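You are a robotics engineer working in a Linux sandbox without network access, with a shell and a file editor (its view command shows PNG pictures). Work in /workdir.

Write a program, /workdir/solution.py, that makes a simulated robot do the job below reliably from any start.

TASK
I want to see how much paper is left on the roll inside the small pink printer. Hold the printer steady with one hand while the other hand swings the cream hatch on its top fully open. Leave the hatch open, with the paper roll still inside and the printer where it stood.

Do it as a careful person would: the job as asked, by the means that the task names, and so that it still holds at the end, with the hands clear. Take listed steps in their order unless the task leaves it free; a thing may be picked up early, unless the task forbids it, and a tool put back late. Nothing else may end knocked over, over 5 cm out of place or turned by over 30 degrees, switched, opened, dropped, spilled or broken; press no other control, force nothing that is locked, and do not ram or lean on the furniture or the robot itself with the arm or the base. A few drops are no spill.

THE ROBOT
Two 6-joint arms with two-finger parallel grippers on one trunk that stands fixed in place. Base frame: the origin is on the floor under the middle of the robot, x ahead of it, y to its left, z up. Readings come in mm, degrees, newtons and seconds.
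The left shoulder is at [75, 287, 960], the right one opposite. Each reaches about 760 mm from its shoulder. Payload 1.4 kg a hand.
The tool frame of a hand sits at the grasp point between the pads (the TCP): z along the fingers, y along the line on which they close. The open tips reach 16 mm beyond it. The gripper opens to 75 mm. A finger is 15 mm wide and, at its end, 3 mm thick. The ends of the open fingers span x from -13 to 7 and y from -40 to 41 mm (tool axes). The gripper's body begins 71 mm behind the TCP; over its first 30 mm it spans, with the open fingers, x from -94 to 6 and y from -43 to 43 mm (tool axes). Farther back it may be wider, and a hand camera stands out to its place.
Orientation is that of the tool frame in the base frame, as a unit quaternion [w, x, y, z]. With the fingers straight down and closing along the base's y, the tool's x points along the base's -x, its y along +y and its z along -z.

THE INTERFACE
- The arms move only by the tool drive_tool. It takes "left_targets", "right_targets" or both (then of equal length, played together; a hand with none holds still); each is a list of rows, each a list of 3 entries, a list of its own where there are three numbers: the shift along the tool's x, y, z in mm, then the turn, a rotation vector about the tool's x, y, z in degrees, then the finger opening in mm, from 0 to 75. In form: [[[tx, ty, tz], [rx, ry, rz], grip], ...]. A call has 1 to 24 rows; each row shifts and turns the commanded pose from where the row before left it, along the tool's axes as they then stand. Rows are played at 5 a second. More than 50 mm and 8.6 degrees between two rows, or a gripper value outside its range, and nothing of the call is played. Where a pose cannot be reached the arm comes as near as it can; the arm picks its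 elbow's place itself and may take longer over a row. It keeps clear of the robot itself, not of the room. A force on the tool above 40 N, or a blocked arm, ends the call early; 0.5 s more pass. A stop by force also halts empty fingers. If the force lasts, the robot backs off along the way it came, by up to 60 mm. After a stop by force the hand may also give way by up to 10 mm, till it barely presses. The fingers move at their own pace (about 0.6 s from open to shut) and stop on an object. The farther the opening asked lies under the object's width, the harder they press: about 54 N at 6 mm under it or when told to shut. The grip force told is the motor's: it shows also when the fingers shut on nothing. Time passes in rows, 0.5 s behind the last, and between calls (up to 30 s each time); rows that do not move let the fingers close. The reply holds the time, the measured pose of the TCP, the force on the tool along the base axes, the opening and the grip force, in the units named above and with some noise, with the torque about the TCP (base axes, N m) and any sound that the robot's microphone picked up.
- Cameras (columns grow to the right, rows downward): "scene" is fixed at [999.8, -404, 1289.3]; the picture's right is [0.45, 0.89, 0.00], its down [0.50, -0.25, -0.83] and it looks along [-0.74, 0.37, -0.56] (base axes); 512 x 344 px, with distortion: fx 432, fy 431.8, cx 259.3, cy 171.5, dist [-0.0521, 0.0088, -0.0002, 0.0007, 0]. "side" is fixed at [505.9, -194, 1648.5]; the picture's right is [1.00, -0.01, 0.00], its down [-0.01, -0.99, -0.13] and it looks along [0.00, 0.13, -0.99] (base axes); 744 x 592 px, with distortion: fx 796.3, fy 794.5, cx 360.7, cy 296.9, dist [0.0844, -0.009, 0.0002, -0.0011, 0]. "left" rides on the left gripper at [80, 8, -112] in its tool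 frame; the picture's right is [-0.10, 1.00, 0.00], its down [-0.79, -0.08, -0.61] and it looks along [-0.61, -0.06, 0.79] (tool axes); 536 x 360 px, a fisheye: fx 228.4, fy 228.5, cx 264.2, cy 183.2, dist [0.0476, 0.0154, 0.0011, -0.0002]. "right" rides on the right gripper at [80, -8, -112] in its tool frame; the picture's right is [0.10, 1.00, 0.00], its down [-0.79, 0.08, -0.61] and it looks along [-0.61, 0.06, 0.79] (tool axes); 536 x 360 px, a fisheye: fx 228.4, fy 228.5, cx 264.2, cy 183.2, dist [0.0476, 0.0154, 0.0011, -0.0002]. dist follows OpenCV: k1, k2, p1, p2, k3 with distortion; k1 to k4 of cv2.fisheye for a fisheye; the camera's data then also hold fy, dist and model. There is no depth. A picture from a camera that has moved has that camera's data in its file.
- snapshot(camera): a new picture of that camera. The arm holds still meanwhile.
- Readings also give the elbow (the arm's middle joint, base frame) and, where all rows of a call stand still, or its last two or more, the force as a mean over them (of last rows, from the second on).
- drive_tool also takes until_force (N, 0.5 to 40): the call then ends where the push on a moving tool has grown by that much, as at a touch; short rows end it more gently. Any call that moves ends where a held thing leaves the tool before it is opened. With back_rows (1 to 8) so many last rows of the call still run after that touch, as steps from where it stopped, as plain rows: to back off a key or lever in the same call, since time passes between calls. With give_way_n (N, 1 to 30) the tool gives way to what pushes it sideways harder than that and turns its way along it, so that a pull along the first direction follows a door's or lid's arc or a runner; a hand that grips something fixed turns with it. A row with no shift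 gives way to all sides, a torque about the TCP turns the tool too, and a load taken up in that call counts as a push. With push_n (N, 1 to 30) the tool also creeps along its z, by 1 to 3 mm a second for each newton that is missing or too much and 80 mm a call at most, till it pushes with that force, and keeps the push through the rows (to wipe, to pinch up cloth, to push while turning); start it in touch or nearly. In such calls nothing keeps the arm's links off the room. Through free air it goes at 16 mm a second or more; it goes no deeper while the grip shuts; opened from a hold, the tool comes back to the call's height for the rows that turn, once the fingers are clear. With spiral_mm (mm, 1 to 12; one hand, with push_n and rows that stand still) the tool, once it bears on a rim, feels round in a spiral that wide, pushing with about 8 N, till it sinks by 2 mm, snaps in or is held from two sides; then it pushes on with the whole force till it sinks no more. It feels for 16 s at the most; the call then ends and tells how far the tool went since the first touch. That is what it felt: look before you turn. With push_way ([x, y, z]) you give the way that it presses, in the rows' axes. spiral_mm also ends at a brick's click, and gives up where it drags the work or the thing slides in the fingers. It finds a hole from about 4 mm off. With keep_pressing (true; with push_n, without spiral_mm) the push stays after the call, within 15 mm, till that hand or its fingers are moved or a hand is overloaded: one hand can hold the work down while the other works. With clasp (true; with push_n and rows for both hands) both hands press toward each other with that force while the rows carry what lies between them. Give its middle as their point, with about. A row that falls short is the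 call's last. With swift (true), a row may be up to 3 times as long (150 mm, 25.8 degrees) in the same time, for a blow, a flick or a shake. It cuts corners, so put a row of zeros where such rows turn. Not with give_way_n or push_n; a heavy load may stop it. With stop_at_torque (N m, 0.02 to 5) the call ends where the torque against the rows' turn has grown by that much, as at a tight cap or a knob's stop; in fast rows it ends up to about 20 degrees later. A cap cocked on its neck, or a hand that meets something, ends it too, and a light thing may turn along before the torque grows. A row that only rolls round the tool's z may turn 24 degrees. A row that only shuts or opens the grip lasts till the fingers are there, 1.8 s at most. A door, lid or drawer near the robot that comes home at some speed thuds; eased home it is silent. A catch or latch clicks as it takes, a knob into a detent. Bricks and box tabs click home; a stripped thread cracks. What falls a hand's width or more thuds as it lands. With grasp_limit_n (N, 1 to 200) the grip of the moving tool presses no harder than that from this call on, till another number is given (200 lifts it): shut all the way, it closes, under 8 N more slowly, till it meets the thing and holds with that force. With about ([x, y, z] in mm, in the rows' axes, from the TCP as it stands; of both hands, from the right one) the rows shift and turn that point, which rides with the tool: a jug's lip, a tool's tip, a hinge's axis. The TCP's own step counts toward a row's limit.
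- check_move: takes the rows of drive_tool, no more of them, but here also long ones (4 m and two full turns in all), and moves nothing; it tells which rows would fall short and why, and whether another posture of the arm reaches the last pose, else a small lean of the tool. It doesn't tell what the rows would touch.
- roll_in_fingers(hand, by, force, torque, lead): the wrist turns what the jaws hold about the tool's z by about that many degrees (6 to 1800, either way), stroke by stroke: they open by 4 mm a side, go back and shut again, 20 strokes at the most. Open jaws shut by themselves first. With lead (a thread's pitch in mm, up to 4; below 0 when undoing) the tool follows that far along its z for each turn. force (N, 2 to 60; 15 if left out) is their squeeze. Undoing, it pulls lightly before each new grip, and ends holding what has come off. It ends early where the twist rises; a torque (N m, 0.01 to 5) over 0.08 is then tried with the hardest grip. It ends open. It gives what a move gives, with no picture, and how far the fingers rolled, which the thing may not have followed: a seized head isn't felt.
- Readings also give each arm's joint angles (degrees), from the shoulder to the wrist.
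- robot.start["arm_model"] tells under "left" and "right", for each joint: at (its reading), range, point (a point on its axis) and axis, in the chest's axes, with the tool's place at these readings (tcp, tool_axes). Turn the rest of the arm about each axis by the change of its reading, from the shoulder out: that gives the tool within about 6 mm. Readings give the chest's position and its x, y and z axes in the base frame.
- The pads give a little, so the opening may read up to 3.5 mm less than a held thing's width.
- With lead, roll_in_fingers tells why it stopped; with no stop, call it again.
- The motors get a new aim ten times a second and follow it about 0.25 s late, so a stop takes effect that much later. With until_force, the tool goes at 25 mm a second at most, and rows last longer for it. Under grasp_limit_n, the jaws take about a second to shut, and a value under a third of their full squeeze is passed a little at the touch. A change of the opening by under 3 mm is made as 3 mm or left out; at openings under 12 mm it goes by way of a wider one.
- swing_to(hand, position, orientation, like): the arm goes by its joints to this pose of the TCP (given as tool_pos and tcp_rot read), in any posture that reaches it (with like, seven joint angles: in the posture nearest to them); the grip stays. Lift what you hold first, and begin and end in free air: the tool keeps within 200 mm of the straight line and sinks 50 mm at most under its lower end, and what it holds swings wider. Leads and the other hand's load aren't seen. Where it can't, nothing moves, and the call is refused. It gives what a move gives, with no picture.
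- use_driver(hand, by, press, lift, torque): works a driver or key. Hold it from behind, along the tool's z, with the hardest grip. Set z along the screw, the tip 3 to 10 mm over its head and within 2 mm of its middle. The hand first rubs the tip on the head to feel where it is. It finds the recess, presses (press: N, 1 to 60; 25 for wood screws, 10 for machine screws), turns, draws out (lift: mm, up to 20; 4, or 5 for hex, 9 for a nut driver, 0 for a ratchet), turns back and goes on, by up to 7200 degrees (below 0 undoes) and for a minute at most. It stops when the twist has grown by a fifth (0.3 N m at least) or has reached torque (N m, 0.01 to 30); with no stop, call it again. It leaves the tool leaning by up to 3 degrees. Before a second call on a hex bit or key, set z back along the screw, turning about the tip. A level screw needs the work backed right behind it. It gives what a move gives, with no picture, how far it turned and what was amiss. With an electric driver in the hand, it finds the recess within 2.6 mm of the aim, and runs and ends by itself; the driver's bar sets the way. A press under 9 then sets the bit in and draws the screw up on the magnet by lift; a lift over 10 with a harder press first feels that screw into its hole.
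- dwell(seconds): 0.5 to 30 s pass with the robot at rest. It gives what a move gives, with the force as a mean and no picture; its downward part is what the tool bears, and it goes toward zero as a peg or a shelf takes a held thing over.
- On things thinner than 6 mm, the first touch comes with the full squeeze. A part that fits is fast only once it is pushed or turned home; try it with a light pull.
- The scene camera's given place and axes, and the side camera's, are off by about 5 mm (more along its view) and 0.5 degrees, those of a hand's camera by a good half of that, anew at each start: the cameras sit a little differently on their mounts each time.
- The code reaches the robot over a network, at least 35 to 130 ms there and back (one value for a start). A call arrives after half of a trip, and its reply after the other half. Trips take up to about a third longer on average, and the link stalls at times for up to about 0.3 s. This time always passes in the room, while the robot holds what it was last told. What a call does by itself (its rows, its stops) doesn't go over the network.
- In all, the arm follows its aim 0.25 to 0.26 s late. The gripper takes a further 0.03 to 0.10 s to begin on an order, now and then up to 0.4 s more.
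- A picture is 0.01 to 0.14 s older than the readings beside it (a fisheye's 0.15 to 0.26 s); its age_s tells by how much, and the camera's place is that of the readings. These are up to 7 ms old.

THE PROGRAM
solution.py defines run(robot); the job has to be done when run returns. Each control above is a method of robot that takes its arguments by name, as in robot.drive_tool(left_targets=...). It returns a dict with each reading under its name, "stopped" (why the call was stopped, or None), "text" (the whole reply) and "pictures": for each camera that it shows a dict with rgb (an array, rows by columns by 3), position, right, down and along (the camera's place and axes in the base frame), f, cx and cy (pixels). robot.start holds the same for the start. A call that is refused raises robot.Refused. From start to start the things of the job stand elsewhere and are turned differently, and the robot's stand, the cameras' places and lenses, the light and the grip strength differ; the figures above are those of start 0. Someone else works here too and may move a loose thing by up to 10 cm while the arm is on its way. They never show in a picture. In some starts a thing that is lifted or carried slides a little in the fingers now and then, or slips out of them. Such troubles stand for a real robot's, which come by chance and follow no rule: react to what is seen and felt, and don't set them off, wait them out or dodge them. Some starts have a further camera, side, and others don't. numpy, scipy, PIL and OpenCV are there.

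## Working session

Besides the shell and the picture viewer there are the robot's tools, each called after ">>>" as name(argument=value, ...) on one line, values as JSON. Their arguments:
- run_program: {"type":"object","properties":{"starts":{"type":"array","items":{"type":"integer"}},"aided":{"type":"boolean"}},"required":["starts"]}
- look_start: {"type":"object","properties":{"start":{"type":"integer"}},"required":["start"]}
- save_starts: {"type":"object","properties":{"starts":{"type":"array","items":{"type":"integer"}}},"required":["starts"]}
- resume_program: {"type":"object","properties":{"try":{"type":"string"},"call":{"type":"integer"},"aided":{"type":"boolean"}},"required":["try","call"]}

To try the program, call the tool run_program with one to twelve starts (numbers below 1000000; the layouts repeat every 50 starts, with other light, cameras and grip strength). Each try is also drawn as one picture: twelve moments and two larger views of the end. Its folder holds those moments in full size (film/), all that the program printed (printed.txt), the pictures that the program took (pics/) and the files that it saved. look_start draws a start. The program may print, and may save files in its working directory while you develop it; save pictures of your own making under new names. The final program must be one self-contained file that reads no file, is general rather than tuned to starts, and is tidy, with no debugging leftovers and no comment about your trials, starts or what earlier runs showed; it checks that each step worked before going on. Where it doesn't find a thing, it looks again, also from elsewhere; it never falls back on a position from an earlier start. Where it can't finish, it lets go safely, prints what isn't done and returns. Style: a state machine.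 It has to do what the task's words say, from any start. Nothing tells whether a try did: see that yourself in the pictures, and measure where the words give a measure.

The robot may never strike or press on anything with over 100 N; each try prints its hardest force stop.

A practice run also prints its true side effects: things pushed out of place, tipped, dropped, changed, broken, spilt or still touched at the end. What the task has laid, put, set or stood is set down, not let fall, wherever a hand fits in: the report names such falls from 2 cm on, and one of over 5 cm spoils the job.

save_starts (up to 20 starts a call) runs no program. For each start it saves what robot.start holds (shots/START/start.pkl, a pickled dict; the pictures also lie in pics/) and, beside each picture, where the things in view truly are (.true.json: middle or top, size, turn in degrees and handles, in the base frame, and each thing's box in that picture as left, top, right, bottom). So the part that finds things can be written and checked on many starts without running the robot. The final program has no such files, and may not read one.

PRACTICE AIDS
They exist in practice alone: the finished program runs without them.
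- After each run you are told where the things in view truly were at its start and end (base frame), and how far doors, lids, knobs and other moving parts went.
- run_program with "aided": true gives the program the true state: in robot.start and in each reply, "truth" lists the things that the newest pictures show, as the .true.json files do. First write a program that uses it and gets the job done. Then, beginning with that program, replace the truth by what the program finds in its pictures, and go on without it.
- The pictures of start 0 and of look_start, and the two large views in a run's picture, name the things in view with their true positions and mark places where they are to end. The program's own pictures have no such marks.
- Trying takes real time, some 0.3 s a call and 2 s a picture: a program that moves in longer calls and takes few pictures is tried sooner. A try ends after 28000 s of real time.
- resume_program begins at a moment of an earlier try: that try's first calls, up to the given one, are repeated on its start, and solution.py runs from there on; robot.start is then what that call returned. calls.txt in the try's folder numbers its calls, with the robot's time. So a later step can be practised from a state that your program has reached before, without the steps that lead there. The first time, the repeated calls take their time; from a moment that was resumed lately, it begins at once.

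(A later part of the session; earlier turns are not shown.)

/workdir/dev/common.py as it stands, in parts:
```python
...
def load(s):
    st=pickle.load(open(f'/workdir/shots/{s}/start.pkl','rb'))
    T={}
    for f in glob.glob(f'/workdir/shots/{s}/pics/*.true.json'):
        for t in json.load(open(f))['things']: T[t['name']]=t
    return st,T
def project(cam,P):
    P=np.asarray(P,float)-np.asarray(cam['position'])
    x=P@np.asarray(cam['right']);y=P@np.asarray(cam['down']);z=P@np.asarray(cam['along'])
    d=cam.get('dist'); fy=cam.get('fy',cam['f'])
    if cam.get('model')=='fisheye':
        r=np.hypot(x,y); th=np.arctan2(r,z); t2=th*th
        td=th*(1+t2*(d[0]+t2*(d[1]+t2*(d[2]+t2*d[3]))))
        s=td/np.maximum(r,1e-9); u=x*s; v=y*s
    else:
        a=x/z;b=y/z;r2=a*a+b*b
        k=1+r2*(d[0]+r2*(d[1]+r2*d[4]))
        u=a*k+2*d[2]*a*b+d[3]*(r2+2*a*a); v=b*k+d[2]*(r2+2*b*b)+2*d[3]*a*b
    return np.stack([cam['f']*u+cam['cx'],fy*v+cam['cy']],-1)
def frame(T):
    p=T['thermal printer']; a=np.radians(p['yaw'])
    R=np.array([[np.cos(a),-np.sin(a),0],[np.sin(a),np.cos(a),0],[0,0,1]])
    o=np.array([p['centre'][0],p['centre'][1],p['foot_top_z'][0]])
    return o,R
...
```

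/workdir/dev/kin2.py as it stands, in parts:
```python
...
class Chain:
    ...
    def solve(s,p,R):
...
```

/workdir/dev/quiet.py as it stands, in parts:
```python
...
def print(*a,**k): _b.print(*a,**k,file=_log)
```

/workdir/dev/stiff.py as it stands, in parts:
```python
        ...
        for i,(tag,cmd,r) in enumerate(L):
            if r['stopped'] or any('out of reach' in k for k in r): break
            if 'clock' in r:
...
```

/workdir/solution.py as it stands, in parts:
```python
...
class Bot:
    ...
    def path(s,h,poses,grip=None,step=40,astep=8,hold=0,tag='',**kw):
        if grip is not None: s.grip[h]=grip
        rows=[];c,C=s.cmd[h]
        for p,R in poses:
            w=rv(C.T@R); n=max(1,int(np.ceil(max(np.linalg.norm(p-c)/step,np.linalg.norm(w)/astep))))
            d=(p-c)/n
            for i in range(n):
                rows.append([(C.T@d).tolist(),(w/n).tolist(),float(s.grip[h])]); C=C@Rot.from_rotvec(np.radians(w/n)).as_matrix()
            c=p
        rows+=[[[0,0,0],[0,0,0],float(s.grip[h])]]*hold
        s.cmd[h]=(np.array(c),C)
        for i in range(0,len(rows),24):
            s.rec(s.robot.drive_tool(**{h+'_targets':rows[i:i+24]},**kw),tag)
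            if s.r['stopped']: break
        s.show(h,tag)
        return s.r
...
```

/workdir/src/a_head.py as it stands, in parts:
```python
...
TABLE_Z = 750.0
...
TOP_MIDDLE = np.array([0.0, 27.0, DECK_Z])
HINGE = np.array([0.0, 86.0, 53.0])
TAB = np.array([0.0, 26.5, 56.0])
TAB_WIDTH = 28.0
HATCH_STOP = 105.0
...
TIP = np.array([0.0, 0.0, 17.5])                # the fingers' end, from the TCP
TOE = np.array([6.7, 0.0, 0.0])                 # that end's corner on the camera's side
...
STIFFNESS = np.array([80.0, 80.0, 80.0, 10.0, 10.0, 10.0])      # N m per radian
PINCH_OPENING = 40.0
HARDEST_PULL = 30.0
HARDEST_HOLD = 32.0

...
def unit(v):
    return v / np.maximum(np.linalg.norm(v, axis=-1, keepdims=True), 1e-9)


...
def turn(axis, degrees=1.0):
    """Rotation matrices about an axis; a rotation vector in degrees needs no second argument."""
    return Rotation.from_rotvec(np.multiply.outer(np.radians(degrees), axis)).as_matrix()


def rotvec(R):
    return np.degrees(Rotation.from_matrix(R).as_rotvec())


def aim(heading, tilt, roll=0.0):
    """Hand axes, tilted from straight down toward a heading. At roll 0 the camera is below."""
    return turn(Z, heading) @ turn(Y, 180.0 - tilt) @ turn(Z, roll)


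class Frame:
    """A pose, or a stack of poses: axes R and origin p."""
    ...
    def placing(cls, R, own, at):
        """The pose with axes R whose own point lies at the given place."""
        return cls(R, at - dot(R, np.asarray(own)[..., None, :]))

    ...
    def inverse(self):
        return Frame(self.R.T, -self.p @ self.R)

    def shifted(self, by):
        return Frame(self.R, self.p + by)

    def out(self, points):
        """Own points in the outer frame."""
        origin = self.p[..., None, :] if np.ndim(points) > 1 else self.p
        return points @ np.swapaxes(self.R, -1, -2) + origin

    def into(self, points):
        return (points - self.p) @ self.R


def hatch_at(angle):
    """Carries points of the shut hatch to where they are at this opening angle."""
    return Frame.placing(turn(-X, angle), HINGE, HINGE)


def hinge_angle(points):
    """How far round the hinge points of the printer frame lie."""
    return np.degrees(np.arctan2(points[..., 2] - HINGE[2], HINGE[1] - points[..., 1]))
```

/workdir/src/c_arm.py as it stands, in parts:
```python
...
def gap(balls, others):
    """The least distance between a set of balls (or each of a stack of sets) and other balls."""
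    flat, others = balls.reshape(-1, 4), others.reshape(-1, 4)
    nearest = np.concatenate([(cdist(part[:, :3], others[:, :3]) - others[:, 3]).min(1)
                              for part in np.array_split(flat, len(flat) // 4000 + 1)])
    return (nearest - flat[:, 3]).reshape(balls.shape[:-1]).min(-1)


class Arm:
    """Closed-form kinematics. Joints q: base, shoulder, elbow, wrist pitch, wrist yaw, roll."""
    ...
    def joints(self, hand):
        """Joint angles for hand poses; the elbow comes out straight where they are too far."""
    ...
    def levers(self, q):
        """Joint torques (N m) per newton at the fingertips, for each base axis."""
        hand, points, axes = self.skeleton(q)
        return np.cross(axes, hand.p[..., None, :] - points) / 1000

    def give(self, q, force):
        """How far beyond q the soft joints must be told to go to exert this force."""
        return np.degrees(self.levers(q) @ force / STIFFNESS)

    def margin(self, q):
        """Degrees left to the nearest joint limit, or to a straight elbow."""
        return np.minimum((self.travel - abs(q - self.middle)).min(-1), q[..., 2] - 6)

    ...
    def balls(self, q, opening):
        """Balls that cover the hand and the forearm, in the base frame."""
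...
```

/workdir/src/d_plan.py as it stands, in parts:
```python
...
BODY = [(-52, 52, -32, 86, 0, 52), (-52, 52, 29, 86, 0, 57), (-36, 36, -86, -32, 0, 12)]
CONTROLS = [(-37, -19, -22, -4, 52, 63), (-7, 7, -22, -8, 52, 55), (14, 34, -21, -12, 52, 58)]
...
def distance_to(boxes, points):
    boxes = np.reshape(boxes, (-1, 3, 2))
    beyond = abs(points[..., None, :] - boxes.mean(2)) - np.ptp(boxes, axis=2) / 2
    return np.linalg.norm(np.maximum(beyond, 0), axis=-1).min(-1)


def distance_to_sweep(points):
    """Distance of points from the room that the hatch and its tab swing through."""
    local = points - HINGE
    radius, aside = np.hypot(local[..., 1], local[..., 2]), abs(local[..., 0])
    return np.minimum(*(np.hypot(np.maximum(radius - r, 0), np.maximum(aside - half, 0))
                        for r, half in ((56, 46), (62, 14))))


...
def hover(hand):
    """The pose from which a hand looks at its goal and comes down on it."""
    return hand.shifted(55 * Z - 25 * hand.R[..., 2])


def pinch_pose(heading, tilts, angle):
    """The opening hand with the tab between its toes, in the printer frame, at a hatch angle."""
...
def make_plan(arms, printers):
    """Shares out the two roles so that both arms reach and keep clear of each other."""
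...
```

```bash
cd /workdir/src; cat > b_vis.py <<'E'
# ---------------------------------------------------------------------------- the printer's looks

PINK, CREAM, BLACK, WOOD = range(4)
COLOURS = np.array([[220, 175, 165], [225, 218, 210], [15, 15, 20], [140, 108, 50]], np.float32)


class Block:
    """A convex prism with edges rounded by a radius."""

    def __init__(self, outline, bottom, top, colour, radius=0.0, place=Frame(np.eye(3), np.zeros(3))):
        count = len(outline)
        index = np.arange(count)
        after = np.roll(index, -1)
        low, high = (place.out(np.c_[outline, np.full(count, z)]) for z in (bottom, top))
        up = place.R[:, 2]
        self.colour, self.radius, self.centre = colour, radius, (low + high).mean(0) / 2
        self.normals = np.vstack([unit(np.cross(low[after] - low, up)), up, -up])
        self.levels = dot(self.normals, np.vstack([low, high[0], low[0]])) + radius
        self.starts = np.vstack([high, low, low[after]])
        self.ends = np.vstack([high[after], low[after], high[after]])
        self.faces = np.c_[np.tile(index, 3), np.r_[[count] * count, [count + 1] * count, after]]

    def hit(self, eye, rays):
        """Where along each ray it enters the block; infinite where it misses."""
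        slope = rays @ self.normals.T
        t = (self.levels - self.normals @ eye) / np.where(abs(slope) < 1e-9, 1e-9, slope)
        enter, leave = np.where(slope < 0, t, -np.inf).max(1), np.where(slope >= 0, t, np.inf).min(1)
        return np.where((enter < leave) & (enter > 0), enter, np.inf)

    def silhouette(self, eye):
        """Points on the block's outline as seen from the eye, and the outward direction at each."""
        facing = (self.normals @ eye > self.levels)[self.faces]
        edges = self.ends - self.starts
        counts = np.round(np.linalg.norm(edges, axis=1) / 3).astype(int) * (facing[:, 0] != facing[:, 1])
        edge = np.repeat(np.arange(len(edges)), counts)
        along = np.concatenate([(np.arange(n) + 0.5) / max(n, 1) for n in counts])
        points = self.starts[edge] + along[:, None] * edges[edge]
        outward = unit(np.cross(edges[edge], points - eye))
        outward *= np.sign(dot(points - self.centre, outward))[:, None]
        return points + self.radius * outward, outward


def box(x0, x1, y0, y1, z0, z1, colour, r=0.0, *place):
    corners = [[x0 + r, y0 + r], [x1 - r, y0 + r], [x1 - r, y1 - r], [x0 + r, y1 - r]]
    return Block(corners, z0 + r, z1 - r, colour, r, *place)


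def knob(x, y, radius, z0, z1, colour):
    a = np.arange(16) * np.pi / 8
    return Block([x, y] + 1.02 * radius * np.c_[np.cos(a), np.sin(a)], z0, z1, colour)


CASE = [box(-52, 52, -32, 86.2, 1.6, 52.2, PINK, 3.1),          # body
        box(47, 52, 29.5, 86.2, 40, 57.2, PINK, 1),             # rails beside the hatch
        box(-52, -47, 29.5, 86.2, 40, 57.2, PINK, 1),
        box(-36.4, 36.4, -85.8, -29, 2, 11.7, CREAM, 0.5),      # tray
        box(-30.8, 14.8, 7.9, 20.4, 52.6, 52.7, BLACK),         # display
        knob(0, -15, 6.7, 52.2, 54.1, BLACK),                   # key
        knob(-28, -13, 9.3, 53.2, 62.9, CREAM),                 # dial
        box(15, 23, -20.5, -13.5, 52.2, 58, CREAM, 0.5)]        # switch


def hatch_blocks(angle):
    return [box(-45.5, 45.5, 30.4, 85.1, 53.7, 57, CREAM, 0.8, hatch_at(angle)),
            box(-14.1, 14.1, 24.2, 32.4, 55.6, 57, CREAM, 0.4, hatch_at(angle))]


def cast(blocks, eye, rays):
    """The colour that each ray meets first, and where along the ray."""
    t = np.array([block.hit(eye, rays) for block in blocks])
    colours = np.array([block.colour for block in blocks])
    return np.where(np.isfinite(t.min(0)), colours[t.argmin(0)], WOOD), t.min(0)


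def unhidden(points, eye, balls):
    """Which points the eye sees past the balls that stand for the hands."""
    centres, rays = balls[:, :3] - eye, points - eye
    along = unit(rays) @ centres.T
    between = (along > balls[:, 3] + 25) & (along < np.linalg.norm(rays, axis=1)[:, None] + 5)
    return ~(between & (dot(centres, centres) - along ** 2 < balls[:, 3] ** 2)).any(1)


def colour_edges(blocks, eye):
    """Visible points where two colours meet: point, outward direction, inner and outer colour."""
    found = []
    for block in blocks:
        points, outward = block.silhouette(eye)
        rays, others = points - eye, [b for b in blocks if b is not block]
        millimetre = 1 / np.linalg.norm(rays, axis=1)
        inner, t = cast(others, eye, rays - 0.8 * outward)
        own = block.hit(eye, rays - 0.8 * outward)
        keep = (t > 1 - 3 * millimetre) & ((t > own - 0.3 * millimetre) | (inner == block.colour))
        outer, t = cast(others, eye, rays + 0.6 * outward)
        keep &= (t > 1 - 3 * millimetre) & (outer != block.colour)
        keep &= outer == cast(others, eye, rays + 2.5 * outward)[0]
        keep &= (outer != WOOD) | (points[:, 2] + 350 * unit(rays)[:, 2] < 0)
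        found.append((points[keep], outward[keep], np.full(keep.sum(), block.colour), outer[keep]))
    return [np.concatenate(column) for column in zip(*found)]


# ---------------------------------------------------------------------------- seeing

class View:
    """A picture with its lens and the camera's pose."""

    def __init__(self, picture):
        axes = np.column_stack([picture["right"], picture["down"], picture["along"]])
        self.pose = Frame(Rotation.from_matrix(axes).as_matrix(), picture["position"])
        self.image = cv2.GaussianBlur(np.asarray(picture["rgb"], np.float32), (0, 0), 0.7)
        self.size = np.array(self.image.shape[1::-1])
        self.focal = np.array([picture["f"], picture.get("fy", picture["f"])])
        self.centre = np.array([picture["cx"], picture["cy"]])
        self.fisheye = picture.get("model") == "fisheye"
        self.dist = np.zeros(5) if picture.get("dist") is None else np.array(picture["dist"], float)

    def pixels(self, points):
        """Pixels of points in the camera's frame."""
        (x, y, z), d = np.moveaxis(points, -1, 0), self.dist
        if self.fisheye:
            r = np.maximum(np.hypot(x, y), 1e-9)
            angle = np.arctan2(r, z)
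            k = angle * np.polyval([*d[3::-1], 1], angle ** 2) / r
            u, v = k * x, k * y
        else:
            x, y = (np.clip(c / np.maximum(z, 1e-3), -2, 2) for c in (x, y))
            rr = x * x + y * y
            k = np.polyval([d[4], d[1], d[0], 1], rr)
            u = k * x + 2 * d[2] * x * y + d[3] * (rr + 2 * x * x)
            v = k * y + 2 * d[3] * x * y + d[2] * (rr + 2 * y * y)
        return np.stack([u, v], -1) * self.focal + self.centre

    def shows(self, pixels):
        inside = ((pixels > 3) & (pixels < self.size - 4)).all(-1)
        if self.fisheye:
            inside &= np.linalg.norm(pixels - self.centre, axis=-1) < 0.48 * self.size[0]
        return inside

    def sample(self, pixels):
        return cv2.remap(self.image, pixels.astype(np.float32), None, cv2.INTER_LINEAR,
                         borderMode=cv2.BORDER_REPLICATE)

    def across(self, points, outward, steps):
        """For outline points in the camera's frame: pixels, outward normals, colours along those."""
        pixels = self.pixels(points)
        along = unit(self.pixels(points + 0.1 * unit(np.cross(outward, points))) - pixels)
        normals = along[:, ::-1] * [-1, 1]
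        line = pixels[:, None] + steps[:, None] * normals[:, None]
        return pixels, normals, sum(self.sample(line + k * along[:, None]) for k in (-1, 0, 1)) / 3


def search_steps(reach):
    return np.arange(-reach - 2, reach + 2.1, 0.5)


def steepest_rise(profiles, reach):
    """Where each profile rises most: offset in pixels, size of the rise, index of its foot."""
    rise, offsets = profiles[:, 4:] - profiles[:, :-4], search_steps(reach)[2:-2]
    best = (rise * (1 - 0.3 * (offsets / (reach + 1)) ** 2))[:, 1:-1].argmax(1) + 1
    a, b, c = (rise[np.arange(len(best)), best + k] for k in (-1, 0, 1))
    return offsets[best] + 0.5 * np.clip(0.5 * (a - c) / np.minimum(a - 2 * b + c, -1e-6), -1, 1), b, best


def adjust(view, pose, guess, pivot, doubt, points, targets, normals, weights, reach):
    """Moves a thing's pose in the camera's frame so that its outline points fall on the edges found.

    doubt: by how many degrees and millimetres about the pivot the guess may be off.
    """
    prior = np.diag(np.repeat(doubt, 3) ** -2.0)
    for i in range(6):
        seen, middle = pose.out(points), pose.out(pivot)
        pixels = view.pixels(seen)
        miss = dot(targets - pixels, normals)
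        slope = np.stack([dot(view.pixels(seen + 0.05 * e) - pixels, normals) / 0.05 for e in (X, Y, Z)], 1)
        J = np.c_[np.radians(np.cross(seen - middle, slope)), slope]
        scale = max(0.5, 0.4 * reach * 0.75 ** i)
        w = weights / (scale + miss ** 2 / scale) ** 2
        back = np.r_[rotvec(guess.R @ pose.R.T), guess.out(pivot) - middle]
        step = np.linalg.solve(J.T @ (J * w[:, None]) + prior, J.T @ (w * miss) + prior @ back)
        pose = Frame.placing(turn(step[:3]) @ pose.R, pivot, middle + step[3:])
    return pose, dot(targets - view.pixels(pose.out(points)), normals)


def fit_printer(view, printer, blocks, balls, reaches=(8, 6, 4, 3, 2)):
    """Refines the printer's pose on its colour edges. Also gives the share of edges that match."""
    pose = guess = view.pose.inverse() @ printer
    for reach in reaches:
        eye = pose.inverse().p
        edges = colour_edges(blocks, eye)
        seen = unhidden(edges[0], eye, balls) & view.shows(view.pixels(pose.out(edges[0])))
        if seen.sum() < 40:
            return printer, 0.0
        points, outward, inner, outer = (column[seen] for column in edges)
        pixels, normals, colour = view.across(pose.out(points), outward @ pose.R.T, search_steps(reach))
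        red, green, blue = np.moveaxis(colour, -1, 0) / (np.percentile(colour.mean(2), 80, axis=1)[:, None] + 10)
        light, dark = (red + green + blue) / 3, (inner == BLACK) | (outer == BLACK)
        profiles = np.select([c[:, None] for c in (inner == BLACK, outer == BLACK, outer == WOOD, inner == CREAM)],
                             [light / 2, -light / 2, 0.55 * green - blue, red - 1.3 * green], 1.3 * green - red)
        offset, rise, foot = steepest_rise(profiles, reach)
        each = np.arange(len(foot))
        usable = dark | (np.minimum(light[each, foot], light[each, foot + 4]) > 0.3)
        found = usable & (rise > 0.05)
        pose, miss = adjust(view, pose, guess, TOP_MIDDLE, (1.9, 10.0) if view.fisheye else (1.0, 5.0), points,
                            pixels + offset[:, None] * normals, normals,
                            found * np.where(inner == BLACK, 1.0, 0.5), reach)
    return view.pose @ pose, (found & (abs(miss) < 1)).sum() / max(usable.sum(), 70)


def tints(colours):
    """Brightness, blueness and redness, in a form that light and colour cast merely shift."""
    red, green, blue = np.moveaxis(np.log(colours + 12), -1, 0)
    return np.stack([0.12 * (red + green + blue), blue - green, 1.5 * (red - green)], -1).astype(np.float32)


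def match(image, pattern, mask):
    """The best normalised correlation of a masked pattern with an image of tints, and its place."""
    mask = mask.astype(np.float32)
    pattern = tints(cv2.GaussianBlur(pattern, (0, 0), 0.6))
    pattern = (pattern - pattern[mask > 0].mean(0)) * mask[..., None]
    sums = [cv2.matchTemplate(plane, mask, cv2.TM_CCORR) for plane in (dot(image, image), *cv2.split(image))]
    spread = np.maximum(sums[0] - sum(s * s for s in sums[1:]) / mask.sum(), 0) + 0.003 * mask.sum()
    scores = cv2.matchTemplate(image, pattern / (np.linalg.norm(pattern) + 1e-6), cv2.TM_CCORR) / np.sqrt(spread)
    _, score, _, place = cv2.minMaxLoc(scores)
    return score, np.array(place)


def search_table(view, blocks, balls):
    """Looks for the printer's top all over the table. Gives its pose and how well it matches."""
    cell, corner = 2.5, np.array([250.0, -500.0])
    x, y = np.meshgrid(np.arange(0, 640, cell), np.arange(0, 1000, cell))
    pixels = view.pixels(view.pose.into(np.dstack([x, y, 0 * x]) + [*corner, TABLE_Z + DECK_Z]))
    plan_view = tints(np.where(view.shows(pixels)[..., None], view.sample(pixels), COLOURS[WOOD]))
    x, y = np.meshgrid(*[np.arange(-30, 31) * cell] * 2)
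    candidates = []
    for yaw in range(0, 360, 6):
        top = np.dstack([x, y, 0 * x]) @ turn(Z, yaw)
        colours = cast(blocks, TOP_MIDDLE + 1e5 * Z, top.reshape(-1, 3) - 1e5 * Z)[0].reshape(x.shape)
        score, place = match(plan_view, COLOURS[colours], (abs(top[..., :2]) < [51, 58]).all(-1))
        middle = np.append(corner + (place + 30) * cell, TABLE_Z + DECK_Z)
        candidates.append((score, Frame.placing(turn(Z, yaw), TOP_MIDDLE, middle)))
    candidates.sort(key=lambda c: -c[0])
    return max((fit_printer(view, guess, blocks, balls, (5, 4, 3, 2)) for _, guess in candidates[:3]),
               key=lambda fit: fit[1])


def search_nearby(view, printer, blocks, balls):
    """Finds the printer in a hand's picture, given that the hand may point some degrees off."""
    eye = printer.into(view.pose.p)
    ahead = unit(TOP_MIDDLE - 10 * Z - eye)
    right = unit(np.cross(ahead, printer.R.T @ view.pose.R[:, 1]))
    sight = np.column_stack([right, np.cross(ahead, right), ahead])
    cell, half, spare = 0.012, 55, 20
    x, y = np.meshgrid(*[np.arange(-half - spare, half + spare + 1) * cell] * 2)
    inner, candidates = (slice(spare, -spare),) * 2, []
    rays = np.dstack([x, y, 1 + 0 * x])
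    model_rays = (rays[inner] @ sight.T).reshape(-1, 3)
    colours, depth = cast(blocks, eye, model_rays)
    mask = (colours != WOOD) & unhidden(eye + model_rays * np.minimum(depth, 1e3)[:, None], eye, balls)
    shape = x[inner].shape
    for roll in (-5, 0, 5):
        axes = printer.R @ sight @ turn(Z, roll)
        pixels = view.pixels(rays @ axes.T @ view.pose.R)
        shown = mask.reshape(shape) & view.shows(pixels)[inner]
        if shown.sum() < 200:
            return printer, 0.0
        score, place = match(tints(view.sample(pixels)), COLOURS[colours.reshape(shape)], shown)
        shift = np.degrees((place - spare) * cell)
        R = axes @ turn(np.array([-shift[1], shift[0], 0])) @ sight.T
        candidates.append((score, Frame.placing(R, eye, view.pose.p)))
    return fit_printer(view, max(candidates, key=lambda c: c[0])[1], blocks, balls, (12, 10, 8, 6, 4, 3, 2))


def camera_mount(view, hand, opening):
    """The camera's true pose in the hand frame, from the outline of the open fingers."""
    backs = [(6, 3.4, -3), (6, 4.2, -7.5), (6, 5.9, -17.5), (6, 7.7, -27.5), (6, 10.1, -33.5),
             (6, 16.0, -47.5), (6, 21.8, -61.5)]
    faces = [(4, 0.2, -1.5), (0, 0.1, -1.5), (-5, 0.2, -1.8), (-10, 0.5, -5.5), (-20, 0.8, -15.5),
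             (-35, 2.1, -30.5), (-50, 3.4, -45.5)]
    ends = [(6, 1.2, -0.8), (6, 1.6, -0.8)]
    outline = [np.array([a + u * (b - a) + opening / 2 * Y, b - a, out]) * [1, side, 1]
               for side in (-1, 1) for line, out in ((backs, Y), (faces, -Y), (ends, Z))
               for a, b in zip(np.array(line), np.array(line[1:])) for u in (1 / 6, 1 / 2, 5 / 6)]
    points, along, away = np.moveaxis(outline, 1, 0)
    pose = guess = view.pose.inverse() @ hand
    eye = pose.inverse().p
    outward = unit(np.cross(along, points - eye))
    outward *= np.sign(dot(outward, away))[:, None]
    for reach in (12, 8, 5, 3, 2, 2):
        pixels, normals, colour = view.across(pose.out(points), outward @ pose.R.T, search_steps(reach))
        light = np.sqrt(colour[..., :2].mean(2))
        offset, rise, _ = steepest_rise(6 * np.log(light + 1) if reach > 3 else light, reach)
        pose, miss = adjust(view, pose, guess, eye, (0.3, 2.5), points, pixels + offset[:, None] * normals,
                            normals, rise > 0.5, reach)
    return (pose if np.mean((rise > 0.5) & (abs(miss) < 1)) > 0.4 else guess).inverse()


E
cd ../dev; cat > tvis.py <<'E'
from common import load,frame
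import time,sys
old={}
for f in ('lib','vis0'): exec(open(f+'.py').read(),old)
for f in ('a_head','b_vis','c_arm'): exec(open(f'/workdir/src/{f}.py').read())
WF=np.array([3.37, 4.18, 5.93, 7.7, 10.11, 15.96, 21.77, 0.16, 0.06, 0.17, 0.52, 0.79, 2.11, 3.35, 16.67])
np.set_printoptions(suppress=True,precision=1,linewidth=200)
for s in range(35):
    st,T=load(s); o,P=frame(T); out=[]
    for c in ('scene','side','left','right'):
        t=time.time(); f,g=search_table(View(st['pictures'][c]),CASE+hatch_blocks(0),np.zeros((0,4)))
        out.append('%s %.2f d%3.0f r%3.0f'%(c[:2],g,np.linalg.norm(f.out(TOP_MIDDLE)-o-P@TOP_MIDDLE),np.linalg.norm(rotvec(P.T@f.R))))
    out.append('%.1fs'%(time.time()-t))
    for h in ('left','right'):
        p,R=old['pose'](st,h); m=camera_mount(View(st['pictures'][h]),Frame(R,p+R@TIP),75)
        v=old['View'](st['pictures'][h]); Rm,tm,_=old['finger_fit'](v,v.R.T@R,v.R.T@(p-v.pos),75.,WF)
        out.append(str(m.out(Rm@TIP+tm)))
    print(s,' | '.join(out))
E
python3 tvis.py
```

```text
0 sc 0.74 d 10 r  0 | si 0.98 d  2 r  0 | le 0.08 d365 r140 | ri 0.18 d528 r 68 | 1.4s | [ 0.1 -0.   0.1] | [0.  0.  0.1]
1 sc 0.77 d  9 r  1 | si 0.98 d  6 r  1 | le 0.17 d353 r 74 | ri 0.03 d393 r 91 | 1.4s | [ 0.1 -0.  -0.2] | [ 0.  -0.  -0.2]
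2 sc 0.91 d  8 r  1 | si 0.95 d  9 r  1 | le 0.07 d444 r 46 | ri 0.77 d 45 r  6 | 1.5s | [ 0.   0.  -0.2] | [ 0.   0.  -0.1]
3 sc 0.95 d 13 r  1 | si 0.97 d  8 r  0 | le 0.17 d235 r 86 | ri 0.11 d209 r 88 | 1.4s | [ 0.  -0.   0.1] | [0.  0.  0.2]
4 sc 0.78 d  8 r  1 | si 0.82 d  5 r  1 | le 0.58 d 16 r  4 | ri 0.11 d316 r160 | 1.4s | [0.  0.  0.2] | [ 0.  -0.   0.2]
5 sc 0.95 d  2 r  0 | si 0.91 d  5 r  1 | le 0.13 d319 r144 | ri 0.09 d454 r 36 | 1.4s | [ 0.   0.  -0.1] | [0.  0.  0.2]
6 sc 0.89 d  7 r  1 | si 0.81 d  6 r  0 | le 0.16 d317 r104 | ri 0.09 d343 r 82 | 1.4s | [0.  0.  0.1] | [ 0.  -0.   0.1]
7 sc 0.84 d 11 r  1 | si 0.94 d  1 r  0 | le 0.19 d359 r120 | ri 0.08 d379 r 38 | 1.4s | [-0.  -0.   0.3] | [ 0.  -0.  -0.3]
8 sc 0.76 d  2 r  2 | si 0.92 d  4 r  0 | le 0.60 d  7 r  1 | ri 0.30 d453 r167 | 1.4s | [-0.  -0.1  0.6] | [ 0. -0. -0.]
9 sc 0.67 d 13 r  1 | si 0.92 d  4 r  0 | le 0.12 d542 r 51 | ri 0.11 d 58 r 62 | 1.4s | [ 0.   0.  -0.1] | [-0.  -0.  -0.2]
10 sc 0.79 d  6 r  1 | si 0.99 d  6 r  0 | le 0.90 d 28 r  5 | ri 0.09 d345 r145 | 1.4s | [ 0. -0.  0.] | [-0.  0. -0.]
11 sc 0.86 d 15 r  2 | si 0.97 d  6 r  0 | le 0.13 d415 r 58 | ri 0.10 d155 r 75 | 1.4s | [ 0.  -0.   0.2] | [ 0.  -0.  -0.1]
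12 sc 0.87 d  4 r  2 | si 0.96 d  5 r  0 | le 0.13 d285 r152 | ri 0.20 d378 r 57 | 1.4s | [ 0.  -0.   0.3] | [ 0.  -0.  -0.1]
13 sc 0.93 d 11 r  1 | si 0.93 d  8 r  0 | le 0.14 d362 r138 | ri 0.25 d 60 r180 | 1.4s | [-0.  -0.   0.5] | [0.  0.  0.2]
14 sc 0.87 d 10 r  1 | si 0.75 d 10 r  0 | le 0.17 d348 r151 | ri 0.29 d419 r162 | 1.3s | [0.  0.  0.1] | [ 0.  -0.  -0.1]
15 sc 0.98 d 10 r  1 | si 0.99 d  7 r  1 | le 0.86 d 16 r  2 | ri 0.12 d101 r101 | 1.4s | [-0.   0.   0.1] | [ 0. -0. -0.]
16 sc 0.89 d 10 r  1 | si 0.94 d  2 r  0 | le 0.92 d 24 r  3 | ri 0.11 d505 r 87 | 1.4s | [ 0. -0. -0.] | [ 0.  -0.   0.4]
17 sc 0.84 d  8 r  1 | si 0.81 d  4 r  0 | le 0.19 d275 r 16 | ri 0.10 d161 r153 | 1.4s | [ 0. -0.  0.] | [ 0.1 -0.   0.2]
18 sc 0.76 d 17 r  1 | si 0.99 d  9 r  0 | le 0.17 d231 r164 | ri 0.06 d357 r 17 | 1.4s | [ 0.   0.  -0.2] | [-0.  -0.  -0.1]
19 sc 0.82 d  7 r  2 | si 0.96 d  7 r  1 | le 0.19 d562 r 73 | ri 0.25 d548 r106 | 1.3s | [ 0.   0.  -0.1] | [ 0.  -0.  -0.1]
20 sc 0.88 d 11 r  1 | si 0.69 d 11 r  1 | le 0.14 d484 r110 | ri 0.12 d110 r 28 | 1.4s | [ 0.  -0.   0.2] | [0.  0.  0.1]
21 sc 0.93 d 11 r  1 | si 0.91 d  7 r  1 | le 0.70 d 25 r  4 | ri 0.12 d139 r 53 | 1.4s | [ 0.   0.  -0.1] | [ 0.   0.  -0.1]
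22 sc 0.72 d  6 r  1 | si 0.92 d  8 r  1 | le 0.11 d458 r101 | ri 0.02 d282 r125 | 1.4s | [-0.   0.  -0.3] | [0. 0. 0.]
23 sc 0.91 d 15 r  0 | si 0.89 d 13 r  0 | le 0.79 d 11 r  3 | ri 0.12 d378 r  5 | 1.4s | [ 0.1 -0.   0.3] | [ 0.  -0.   0.3]
24 sc 0.91 d  7 r  1 | si 0.99 d  6 r  1 | le 0.20 d352 r  5 | ri 0.14 d262 r 88 | 1.4s | [ 0.   0.  -0.4] | [-0.  -0.   0.3]
25 sc 0.93 d 12 r  2 | si 0.98 d  5 r  1 | le 0.71 d 10 r  3 | ri 0.19 d191 r 28 | 1.4s | [ 0.1 -0.   0.3] | [0.1 0.  0.3]
26 sc 0.94 d  6 r  1 | si 0.99 d  9 r  0 | le 0.15 d339 r  6 | ri 0.21 d182 r 74 | 1.4s | [ 0. -0. -0.] | [ 0.  -0.  -0.4]
27 sc 0.69 d  8 r  3 | si 0.94 d  4 r  0 | le 0.12 d371 r 68 | ri 0.74 d 12 r  4 | 1.3s | [ 0.  -0.   0.3] | [ 0.  -0.   0.1]
28 sc 0.85 d  8 r  0 | si 0.93 d 10 r  0 | le 0.14 d338 r160 | ri 0.06 d254 r164 | 1.4s | [0. 0. 0.] | [0.  0.  0.2]
29 sc 0.88 d  8 r  1 | si 0.64 d  7 r  1 | le 0.08 d375 r163 | ri 0.69 d  4 r  2 | 1.4s | [ 0.  -0.   0.4] | [0.  0.  0.3]
30 sc 0.95 d  5 r  0 | si 0.97 d 11 r  1 | le 0.13 d392 r116 | ri 0.72 d 36 r  6 | 1.4s | [ 0. -0. -0.] | [ 0.   0.  -0.3]
31 sc 0.89 d  8 r  1 | si 0.90 d  2 r  1 | le 0.18 d360 r 83 | ri 0.19 d279 r159 | 1.3s | [0.  0.  0.2] | [ 0.  -0.   0.3]
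32 sc 0.90 d 11 r  1 | si 0.92 d  1 r  1 | le 0.82 d 17 r  4 | ri 0.78 d 36 r  6 | 1.3s | [ 0.  -0.   0.3] | [ 0. -0. -0.]
33 sc 0.95 d  6 r  0 | si 0.93 d  8 r  0 | le 0.16 d323 r134 | ri 0.78 d 27 r  4 | 1.4s | [-0.   0.  -0.3] | [ 0.  -0.   0.2]
34 sc 0.84 d 12 r  1 | si 0.92 d  9 r  0 | le 0.84 d 13 r  3 | ri 0.19 d236 r149 | 1.3s | [ 0.  -0.   0.1] | [ 0.   0.  -0.2]
```

```bash
cd /workdir; python3 -c "
import pickle
L=pickle.load(open('runs/007_start24/log.pkl','rb'))
for i in (48,51,53,56,57,61):
    r=L[i][2]; print(i+1,r['right_force'],r['right_tool_pos'],r['stopped'])
print(L[51][2]['text']); print(L[53][2]['text']); print(L[53][2].keys())
"; cat runs/007_start24/printed.txt; grep -l "other arm" -r runs/*/*.txt; grep -h "other arm" -r runs/*/*.txt | cut -c1-400 | head
```

```text
49 [0.5, -0.1, 19.2] [494.5, -19.3, 805.2] None
52 [0.0, -0.4, 18.6] [494.6, -19.3, 805.1] None
54 [2.1, 0.1, 0.1] [498.8, -14.1, 815.4] stopped in row 6 (left hand): the held thing left the tool; the commanded pose is now the measured one
57 [0.5, -0.2, 0.6] [497.8, -16.4, 812.3] None
58 [0.4, 0.5, 0.5] [497.8, -16.4, 812.3] None
62 [1.6, 1.0, -2.8] [530.5, -4.6, 930.3] None
clock: 41.2
left_tool_pos: [547.3, 37.7, 879.7]
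left_tcp_rot: [0.344, -0.084, 0.935, 0.01]
left_force: [-2.1, 4.1, -6.4]
left_mean force: [-2.23, 2.4, -6.79]
left_torque: [0.08, 0.19, 0.04]
left_opening: 26.9
left_grip_force: 54.9
left_joint angles: [33.0, 44.6, 0.0, 70.7, 31.5, 114.4, 35.9]
left_elbow: [231.7, 188.0, 1147.9]
right_tool_pos: [494.6, -19.3, 805.1]
right_tcp_rot: [0.051, 0.187, 0.895, 0.403]
right_force: [0.0, -0.4, 18.6]
right_mean force: [-0.08, -0.08, 19.09]
right_torque: [0.18, -0.26, -0.08]
right_opening: 0.0
right_grip_force: 42.0
right_joint angles: [18.8, 49.3, 0.0, 92.9, 3.6, 54.1, 53.8]
right_elbow: [268.0, -228.9, 1132.1]
left joints allow a turn about the tool's z of: [160.0, -80.0]
chest position: [-0.2, 0.1, 959.9]
chest axes: [[1.0, 0.0, 0.0002], [0.0, 1.0, 0.0], [-0.0002, 0.0, 1.0]]
clock: 43.4
left_tool_pos: [599.4, 33.9, 930.4]
left_tcp_rot: [0.411, -0.113, 0.904, -0.02]
left_force: [-0.8, 0.2, 0.3]
left_torque: [0.02, 0.04, -0.03]
left_opening: 0.0
left_grip_force: 42.2
left_joint angles: [30.9, 47.5, 0.0, 58.9, 30.9, 115.7, 35.1]
left_elbow: [243.9, 190.1, 1138.9]
right_tool_pos: [498.8, -14.1, 815.4]
right_tcp_rot: [0.055, 0.177, 0.885, 0.427]
right_force: [2.1, 0.1, 0.1]
right_torque: [0.06, -0.07, 0.04]
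right_opening: 0.0
right_grip_force: 42.3
right_joint angles: [18.6, 49.1, 0.0, 92.7, 1.4, 51.9, 54.4]
right_elbow: [267.9, -230.0, 1133.1]
left joints allow a turn about the tool's z of: [150.0, -80.0]
chest position: [-0.0, 0.1, 959.9]
chest axes: [[1.0, -0.0001, 0.0], [0.0001, 1.0, 0.0], [0.0, 0.0, 1.0]]
stopped in row 6 (left hand): the held thing left the tool; the commanded pose is now the measured one
dict_keys(['stopped', 'text', 'clock', 'left_tool_pos', 'left_tcp_rot', 'left_force', 'left_torque', 'left_opening', 'left_grip_force', 'left_joint angles', 'left_elbow', 'right_tool_pos', 'right_tcp_rot', 'right_force', 'right_torque', 'right_opening', 'right_grip_force', 'right_joint angles', 'right_elbow', "left joints allow a turn about the tool's z of", 'chest position', 'chest axes', 'stopped in row 6 (left hand)', 'truth', 'pictures'])
```

```bash
cd /workdir/src; cat > e_move.py <<'E'
# ---------------------------------------------------------------------------- moving

class Trouble(Exception):
    """A step did not work."""


class Rig:
    """The robot with its newest readings and its two hands."""

    def __init__(self, robot):
        self.robot, self.reading = robot, robot.start
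        self.hands = {side: Hand(self, side) for side in ("left", "right")}
        self.fixed_cameras = [name for name in robot.start["pictures"] if name not in self.hands]

    def play(self, hand, rows):
        """Plays rows. A call that ends early leaves both hands aiming at where they stand."""
        before = {other: other.q for other in self.hands.values()}
        self.reading = self.robot.drive_tool(**{hand.side + "_targets": rows})
        reason = self.reading["stopped"] or next((key for key in self.reading if "out of reach" in key), None)
        if self.reading["stopped"]:
            for other, q in before.items():
                other.command, other.load = q, 0.0
        if reason:
            hand.command = hand.q
            raise Trouble(reason)

    def view(self, camera):
        view = View(self.robot.snapshot(camera=camera)["pictures"][camera])
        if camera in self.hands:
            view.pose = self.hands[camera].pose @ self.hands[camera].mount
        DEV.view(camera, view) #dev
        return view

    def balls(self):
        """Both hands and forearms, in the printer frame."""
        return np.vstack([hand.balls() for hand in self.hands.values()])


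class Hand:
    """One arm in motion. Its readings are a little off, so it keeps its own pose of the printer."""

    def __init__(self, rig, side):
        self.rig, self.side, self.arm = rig, side, Arm(rig.reading, side)
        self.command, self.opening, self.load = self.q, min(self.width, 75.0), 0.0
        self.mount = camera_mount(View(rig.reading["pictures"][side]), self.pose, self.opening)
        self.printer = Frame(np.eye(3), [2000, 0, TABLE_Z])
        self.rest = self.arm.joints(Frame(aim(0, 20), self.arm.base + [260, 0, 30]))

    @property
    def pose(self):
        w, x, y, z = self.rig.reading[self.side + "_tcp_rot"]
        R = Rotation.from_quat([x, y, z, w]).as_matrix()
        return Frame.placing(R, -TIP, np.array(self.rig.reading[self.side + "_tool_pos"]))

    @property
    def local(self):
        return self.printer.inverse() @ self.pose

    @property
    def q(self):
        return self.arm.joints(self.pose)

    @property
    def width(self):
        return self.rig.reading[self.side + "_opening"]

    def balls(self, q=None):
        balls = self.arm.balls(self.q if q is None else q, self.width)
        balls[..., :3] = self.printer.into(balls[..., :3])
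        return balls

    def joints_for(self, local):
        q = self.arm.joints(self.printer @ local)
        if np.min(self.arm.margin(q)) < 0:
            raise Trouble(f"the {self.side} arm does not reach")
        return q

    def drive(self, *waypoints, opening=None, step=40.0, wait=0):
        """Moves the command along straight lines in joint space, at most step mm a row."""
        if opening is not None:
            self.opening = opening
        path = [self.command]
        for q in waypoints:
            probe = self.arm.hand(np.linspace(path[-1], q, 21))
            shift = np.linalg.norm(np.diff(probe.out(-TIP), axis=0), axis=1).max()
            twist = np.linalg.norm(rotvec(probe.R[1:] @ probe.R[:-1].swapaxes(1, 2)), axis=1).max()
            path += list(np.linspace(path[-1], q, int(20 * max(shift / step, twist / 7.5)) + 2)[1:])
        path = np.array(path + path[-1:] * wait)
        if self.arm.margin(path[-1]) < -2:
            raise Trouble(f"the {self.side} arm is at the end of its reach")
        poses = self.arm.hand(path)
        tcp = poses.out(-TIP)
        rows = [[((tcp[i + 1] - tcp[i]) @ R).tolist(), rotvec(R.T @ poses.R[i + 1]).tolist(), float(self.opening)]
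                for i, R in enumerate(poses.R[:-1])]
        for first in range(0, len(rows), 24):
            self.rig.play(self, rows[first:first + 24])
            self.command = path[min(first + 24, len(rows))]

    def move(self, *poses, **options):
        """Moves through poses given in the printer frame."""
        self.drive(*(self.joints_for(pose) for pose in poses), **options)

    def set_opening(self, opening):
        self.drive(opening=opening, wait=3)

    def exert(self, q, force):
        """Pushes from the posture q with a force given in the printer frame."""
        self.drive(q + self.arm.give(q, self.printer.R @ force), step=15.0, wait=1)
        self.load = np.linalg.norm(force)

    def relax(self):
        """Takes all load off the hand."""
        self.drive(self.q, step=25.0)
        self.load = 0.0

    def look(self, angle=0.0, search=False):
        """Corrects this hand's pose of the printer with its camera. Tells whether it saw it."""
        view, blocks, balls = self.rig.view(self.side), CASE + hatch_blocks(angle), self.rig.balls()
        fits = [fit_printer(view, self.printer, blocks, balls)]
        if search or fits[0][1] < 0.7:
            fits.append(search_nearby(view, self.printer, blocks, balls))
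        printer, quality = max(fits, key=lambda fit: fit[1])
        DEV.look(self, printer, [f[1] for f in fits]) #dev
        if quality > GOOD_FIT:
            self.printer = printer
        return quality > GOOD_FIT

    def settle(self, goal):
        """Brings the hand to a pose in free air, making up for the joints' friction."""
        q = self.joints_for(goal)
        for _ in range(5):
            DEV.say('   settle', self.local.p - goal.p) #dev
            if np.linalg.norm((self.local.p - goal.p) * [1, 1, 0.4]) < 1.0:
                break
            self.drive(self.command + q - self.q)

    def land(self, goal, tolerance):
        """Sets the fingertips down lightly at a pose, to within a tolerance along x and y."""
        drift = np.zeros(3)
        for attempt in range(4):
            self.settle(goal.shifted(5 * Z - drift))
            above, start = self.command, self.local.p
            down = self.joints_for(goal) - self.joints_for(goal.shifted(Z))
            self.drive(above + (start[2] - goal.p[2] + 3) * down)
            for _ in range(4):
                height = self.local.p[2]
                self.drive(self.command + 4 * down)
                pressed = self.local.p[2] - self.printer.into(self.arm.hand(self.command).p)[2]
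                DEV.say('   land', self.local.p - goal.p, round(pressed, 1)) #dev
                if height - self.local.p[2] < 1.2 and pressed > 9:
                    break
            miss = self.local.p - goal.p
            if (abs(miss) < np.append(tolerance, 3.0) + 0.3 * attempt).all():
                return
            drift = (self.local.p - start) * [1, 1, 0]
            self.drive(above - 14 * down, above)
        raise Trouble(f"the {self.side} fingers did not come down at their place")


E
cat > f_job.py <<'E'
# ---------------------------------------------------------------------------- the job

class Job:
    """The state machine: each state is a method that returns the next one."""

    def __init__(self, robot):
        self.rig = Rig(robot)
        self.hands = self.rig.hands
        self.angle = 0.0

    def travel(self, hand, q):
        other = next(h for h in self.hands.values() if h is not hand).balls()
        lifted = [hand.arm.joints(hand.arm.hand(j).shifted(70 * Z)) for j in (hand.command, q)]
        routes = []
        for via in ([], lifted[1:], lifted[:1], lifted, [hand.rest], [lifted[0], hand.rest, lifted[1]]):
            stops = [hand.command, *via, q]
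            path = np.vstack([np.linspace(a, b, 25)[1:] for a, b in zip(stops, stops[1:])])
            balls = hand.balls(path)
            centres = balls[..., :3]
            near = np.minimum(distance_to(BODY + CONTROLS, centres), centres[..., 2] - 25)
            if self.angle > 0:
                near = np.minimum(near, distance_to_sweep(centres))
            if hand.arm.margin(path).min() > 0:
                routes.append((min((near - balls[..., 3]).min(), gap(balls, other).min(), 25) - len(via), stops[1:]))
        DEV.say('   routes', [round(r[0]) for r in routes]) #dev
        clearance, stops = max(routes, key=lambda route: route[0], default=(-np.inf, None))
        if clearance < 0:
            raise Trouble(f"no free way for the {hand.side} arm")
        hand.drive(*stops)

    def find(self):
        for hand in self.hands.values():
            self.travel(hand, hand.rest)
        fits = [search_table(self.rig.view(c), CASE + hatch_blocks(self.angle), np.zeros((0, 4))) for c in self.rig.fixed_cameras]
        printer, quality = max(fits, key=lambda fit: fit[1])
        if quality < GOOD_FIT:
            raise Trouble("printer not found")
        for hand in self.hands.values():
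            hand.printer = printer
        return self.choose

    def choose(self):
        self.plan = make_plan({s: h.arm for s, h in self.hands.items()}, {s: h.printer for s, h in self.hands.items()})
        self.opener, self.holder = self.hands[self.plan.opener], self.hands[self.plan.holder]
        DEV.plan(self.plan) #dev
        return self.hold

    def hold(self):
        hand, goal = self.holder, self.plan.hold
        hand.opening = 0.0
        self.travel(hand, hand.joints_for(hover(goal)))
        if not hand.look(self.angle, search=True):
            return self.find
        hand.move(goal.shifted(18 * Z))
        if not hand.look(self.angle):
            raise Trouble("lost")
        hand.land(goal, (2.5, 2.5))
        self.contact = hand.q
        hand.exert(self.contact, -14 * Z)
        hand.look(self.angle)
        DEV.hook('held', self) #dev
        return self.pinch

    def pinch(self):
        hand, swing = self.opener, self.plan.swing
        goal = pinch_pose(swing.heading, swing.tilts, self.angle)
        hand.opening = PINCH_OPENING
        self.travel(hand, hand.joints_for(hover(goal)))
        if not hand.look(self.angle, search=True):
            raise Trouble("lost")
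        hand.move(goal.shifted(18 * Z))
        hand.look(self.angle)
        hand.land(goal, (3.0, 1.5))
        hand.set_opening(0.0)
        hand.look(self.angle) #dev
        if abs(hand.width - TAB_WIDTH + 1) > 3:
            raise Trouble("the fingers missed the tab")
        self.grip = hand.local.into(hatch_at(self.angle).out(TAB))
        return self.unlatch

    def tab_angle(self):
        return hinge_angle(self.opener.local.out(self.grip)) - hinge_angle(TAB)

    def unlatch(self):
        q = self.opener.q
        for pull in np.arange(2, HARDEST_PULL + 1, 2):
            if self.holder.load < min(1.2 * pull + 5, HARDEST_HOLD):
                self.holder.exert(self.contact, -min(1.2 * pull + 10, HARDEST_HOLD) * Z)
            self.opener.exert(q, pull * Z)
            DEV.pull(self, pull) #dev
            if self.tab_angle() > 22:
                return self.swing
        raise Trouble("the catch did not give")

    def swing(self):
        hand, swing = self.opener, self.plan.swing
        hand.relax()
        DEV.hook('relaxed', self) #dev
        for _ in range(10):
            angle, tab = self.tab_angle(), hand.local.out(self.grip)
            lead = np.clip(HATCH_STOP - 8 - angle, 8, 25)
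            R = pinch_pose(swing.heading, swing.tilts, angle + lead).R
            q = hand.arm.joints(hand.printer @ Frame.placing(R, self.grip, hatch_at(lead).out(tab)))
            q = q + hand.arm.give(q, 1.5 * hand.printer.R @ hatch_at(angle + lead).R @ Z)
            if hand.arm.margin(q) < 1 or (swing.end < HATCH_STOP and angle + lead > swing.end + 5):
                break
            hand.drive(q, step=8.0)
            DEV.pull(self, 0) #dev
            if self.tab_angle() - angle < 3:
                break
        self.angle = min(self.tab_angle(), HATCH_STOP)
        return self.let_go

    def let_go(self):
        hand = self.opener
        hand.relax()
        hand.set_opening(PINCH_OPENING)
        here = hand.local
        hand.move(here.shifted(15 * hatch_at(self.angle).R @ -Y), hover(here), step=15.0)
        DEV.hook('let_go', self) #dev
        return self.withdraw

    def withdraw(self):
        self.travel(self.opener, self.opener.rest)
        self.holder.relax()
        self.holder.move(self.plan.hold.shifted(15 * Z), hover(self.plan.hold), step=15.0)
        self.travel(self.holder, self.holder.rest)
        DEV.hook('end', self) #dev


def run(robot):
    robot = DEV.wrap(robot) #dev
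    job = Job(robot)
    DEV.job = job #dev
    state = job.find
    try:
        for i in range(30):
            DEV.say('STATE', state.__name__) #dev
            state = state()
            if not state: break
    except Exception:
        import traceback; DEV.say(traceback.format_exc())
    DEV.save() #dev
E
sed -i 's/^HARDEST_HOLD = 32.0/HARDEST_HOLD = 32.0\n\nGOOD_FIT = 0.5                                  # share of the printer'"'"'s edges that a picture must show/' a_head.py
cat > z_dev.py <<'E'


import pickle, time
np.set_printoptions(suppress=True, precision=1, linewidth=200)
class Dev:
    def wrap(s, robot):
        s.robot=robot; s.start=robot.start; s.Refused=robot.Refused; s.n=0; s.f=open('log.txt','w',buffering=1); s.views=[]; s.T={}; s.upd(robot.start); s.reads=[]; s.job=None
        s.T0=dict(s.T); s.aided=bool(s.T); s.seen=set()
        if OPT.get('noside'):
            s.start=dict(s.start); s.start['pictures']={k:v for k,v in s.start['pictures'].items() if k!='side'}
        return s
    def upd(s,r):
        t=r.get('truth')
        if isinstance(t,dict): t=t.get('things',t)
        if t: s.T.update({x['name']:x for x in t})
    def say(s,*a): print(*a,file=s.f)
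    def drive_tool(s,**k):
        r=s.robot.drive_tool(**k); s.n+=1; s.reads.append((s.n,{a:b for a,b in r.items() if a not in('pictures','truth','text')}))
        extra=[l for l in r['text'].split('\n') if not l.startswith(('clock','left_','right_','chest','left joints','right joints'))]
        if extra: s.say('   !! #%d'%s.n,extra)
        return r
    def snapshot(s,**k):
        r=s.robot.snapshot(**k); s.n+=1; s.upd(r); return r
    def truth(s):
        p=s.T.get('thermal printer',{}); return 'lid %s %s yaw %s tilt %s'%(s.T.get('thermal printer lid',{}).get('now'),p.get('centre'),p.get('yaw'),p.get('tilt')) if p else ''
    def view(s,c,v):
        j=s.job; import copy; d=dict(v.__dict__); d['image']=np.clip(v.image+.5,0,255).astype(np.uint8); d['pose']=(v.pose.R,v.pose.p)
        pr=j.hands[c].printer if c in j.hands else None
        s.views.append(dict(n=s.n,cam=c,view=d,balls=j.rig.balls(),printer=pr and (pr.R,pr.p),T=dict(s.T),angle=j.angle))
    def force(s,h):
        t=STIFFNESS*np.radians(h.command-h.q); w=1/np.array([.5,.7,.7,.15,.1,.1])
        return h.printer.R.T@np.linalg.lstsq(h.arm.levers(h.q)*w[:,None],t*w,rcond=None)[0]
    def look(s,h,pr,q):
        s.say('   #%d look'%s.n,h.side,['%.2f'%x for x in q],'shift',h.printer.into(pr.out(TOP_MIDDLE))-TOP_MIDDLE,'rot',rotvec(h.printer.R.T@pr.R),'tip',pr.into(h.pose.p),'toe',pr.into(h.pose.out(TOE)),s.truth())
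    def plan(s,p):
        z=p.hold.R[:,2]; s.say('   plan',p.opener,p.swing.heading,p.swing.tilts,p.swing.end,'hold',p.hold.p,'az %.0f tilt %.0f'%(np.degrees(np.arctan2(z[1],z[0])),np.degrees(np.arccos(-z[2]))),'score %.0f'%p.score)
    def pull(s,j,F):
        a=j.tab_angle(); t=''
        if s.aided and (a>22 or F>=20 or F==10): j.rig.view('scene'); t=s.truth()
        x=j.opener.local.out(j.grip)
        s.say('   #%d pull'%s.n,F,'ang %.1f r %.1f x %.1f'%(a,np.linalg.norm((x-HINGE)[1:]),x[0]),'F',s.force(j.opener),'w',j.opener.width,'| H',s.force(j.holder),j.holder.local.p-j.plan.hold.p,t)
    def allcams(s,j):
        for c in [*j.rig.fixed_cameras,'left','right']: j.rig.view(c)
        s.say('   #%d cams'%s.n,s.truth())
    def hook(s,name,j):
        if name in HOOKS: HOOKS[name](j)
    def save(s):
        s.say('clock',s.reads[-1][1]['clock'],'calls',s.n); pickle.dump(dict(views=s.views,reads=s.reads),open('log.pkl','wb'))
DEV=Dev(); HOOKS={}; OPT={}
E
cat > x1.py <<'E'
def _held(j):
    # does the robot's own clearance check use the holder's true pose or its command?
    h=j.opener; sw=j.plan.swing; goal=pinch_pose(sw.heading,sw.tilts,0.)
    h.opening=PINCH_OPENING; j.travel(h,h.joints_for(hover(goal)))
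    c=h.arm.hand(h.command); g=h.printer@goal; d=unit((j.holder.pose.p-g.p)*[1,1,0])*4
    rows=[[((g.p-c.p)@c.R).tolist(),[0,0,0],40.]]+[[(d@c.R).tolist(),[0,0,0],40.]]*16
    r=DEV.robot.check_move(**{h.side+'_targets':rows}); DEV.n+=1; DEV.say(r['text'][:900])
    ob=j.holder.arm.balls(j.holder.q,0)
    DEV.say([round(gap(h.arm.balls(h.arm.joints(g.shifted(k*d)),40),ob)) for k in range(17)])
HOOKS.update(held=_held,let_go=DEV.allcams,end=DEV.allcams)
E
cat > mk.sh <<'E'
#!/bin/bash
# mk.sh [hookfile]  -> dev build ;  mk.sh final -> clean build
cd /workdir/src
if [ "$1" = final ]; then cat a_head.py b_vis.py c_arm.py d_plan.py e_move.py f_job.py | grep -v '#dev' > ../solution.py
else cat a_head.py b_vis.py c_arm.py d_plan.py e_move.py f_job.py z_dev.py "$@" > ../solution.py; fi
python3 -m py_compile ../solution.py && wc -l ../solution.py
E
chmod +x mk.sh; ./mk.sh x1.py
```

```text
1004 ../solution.py
```

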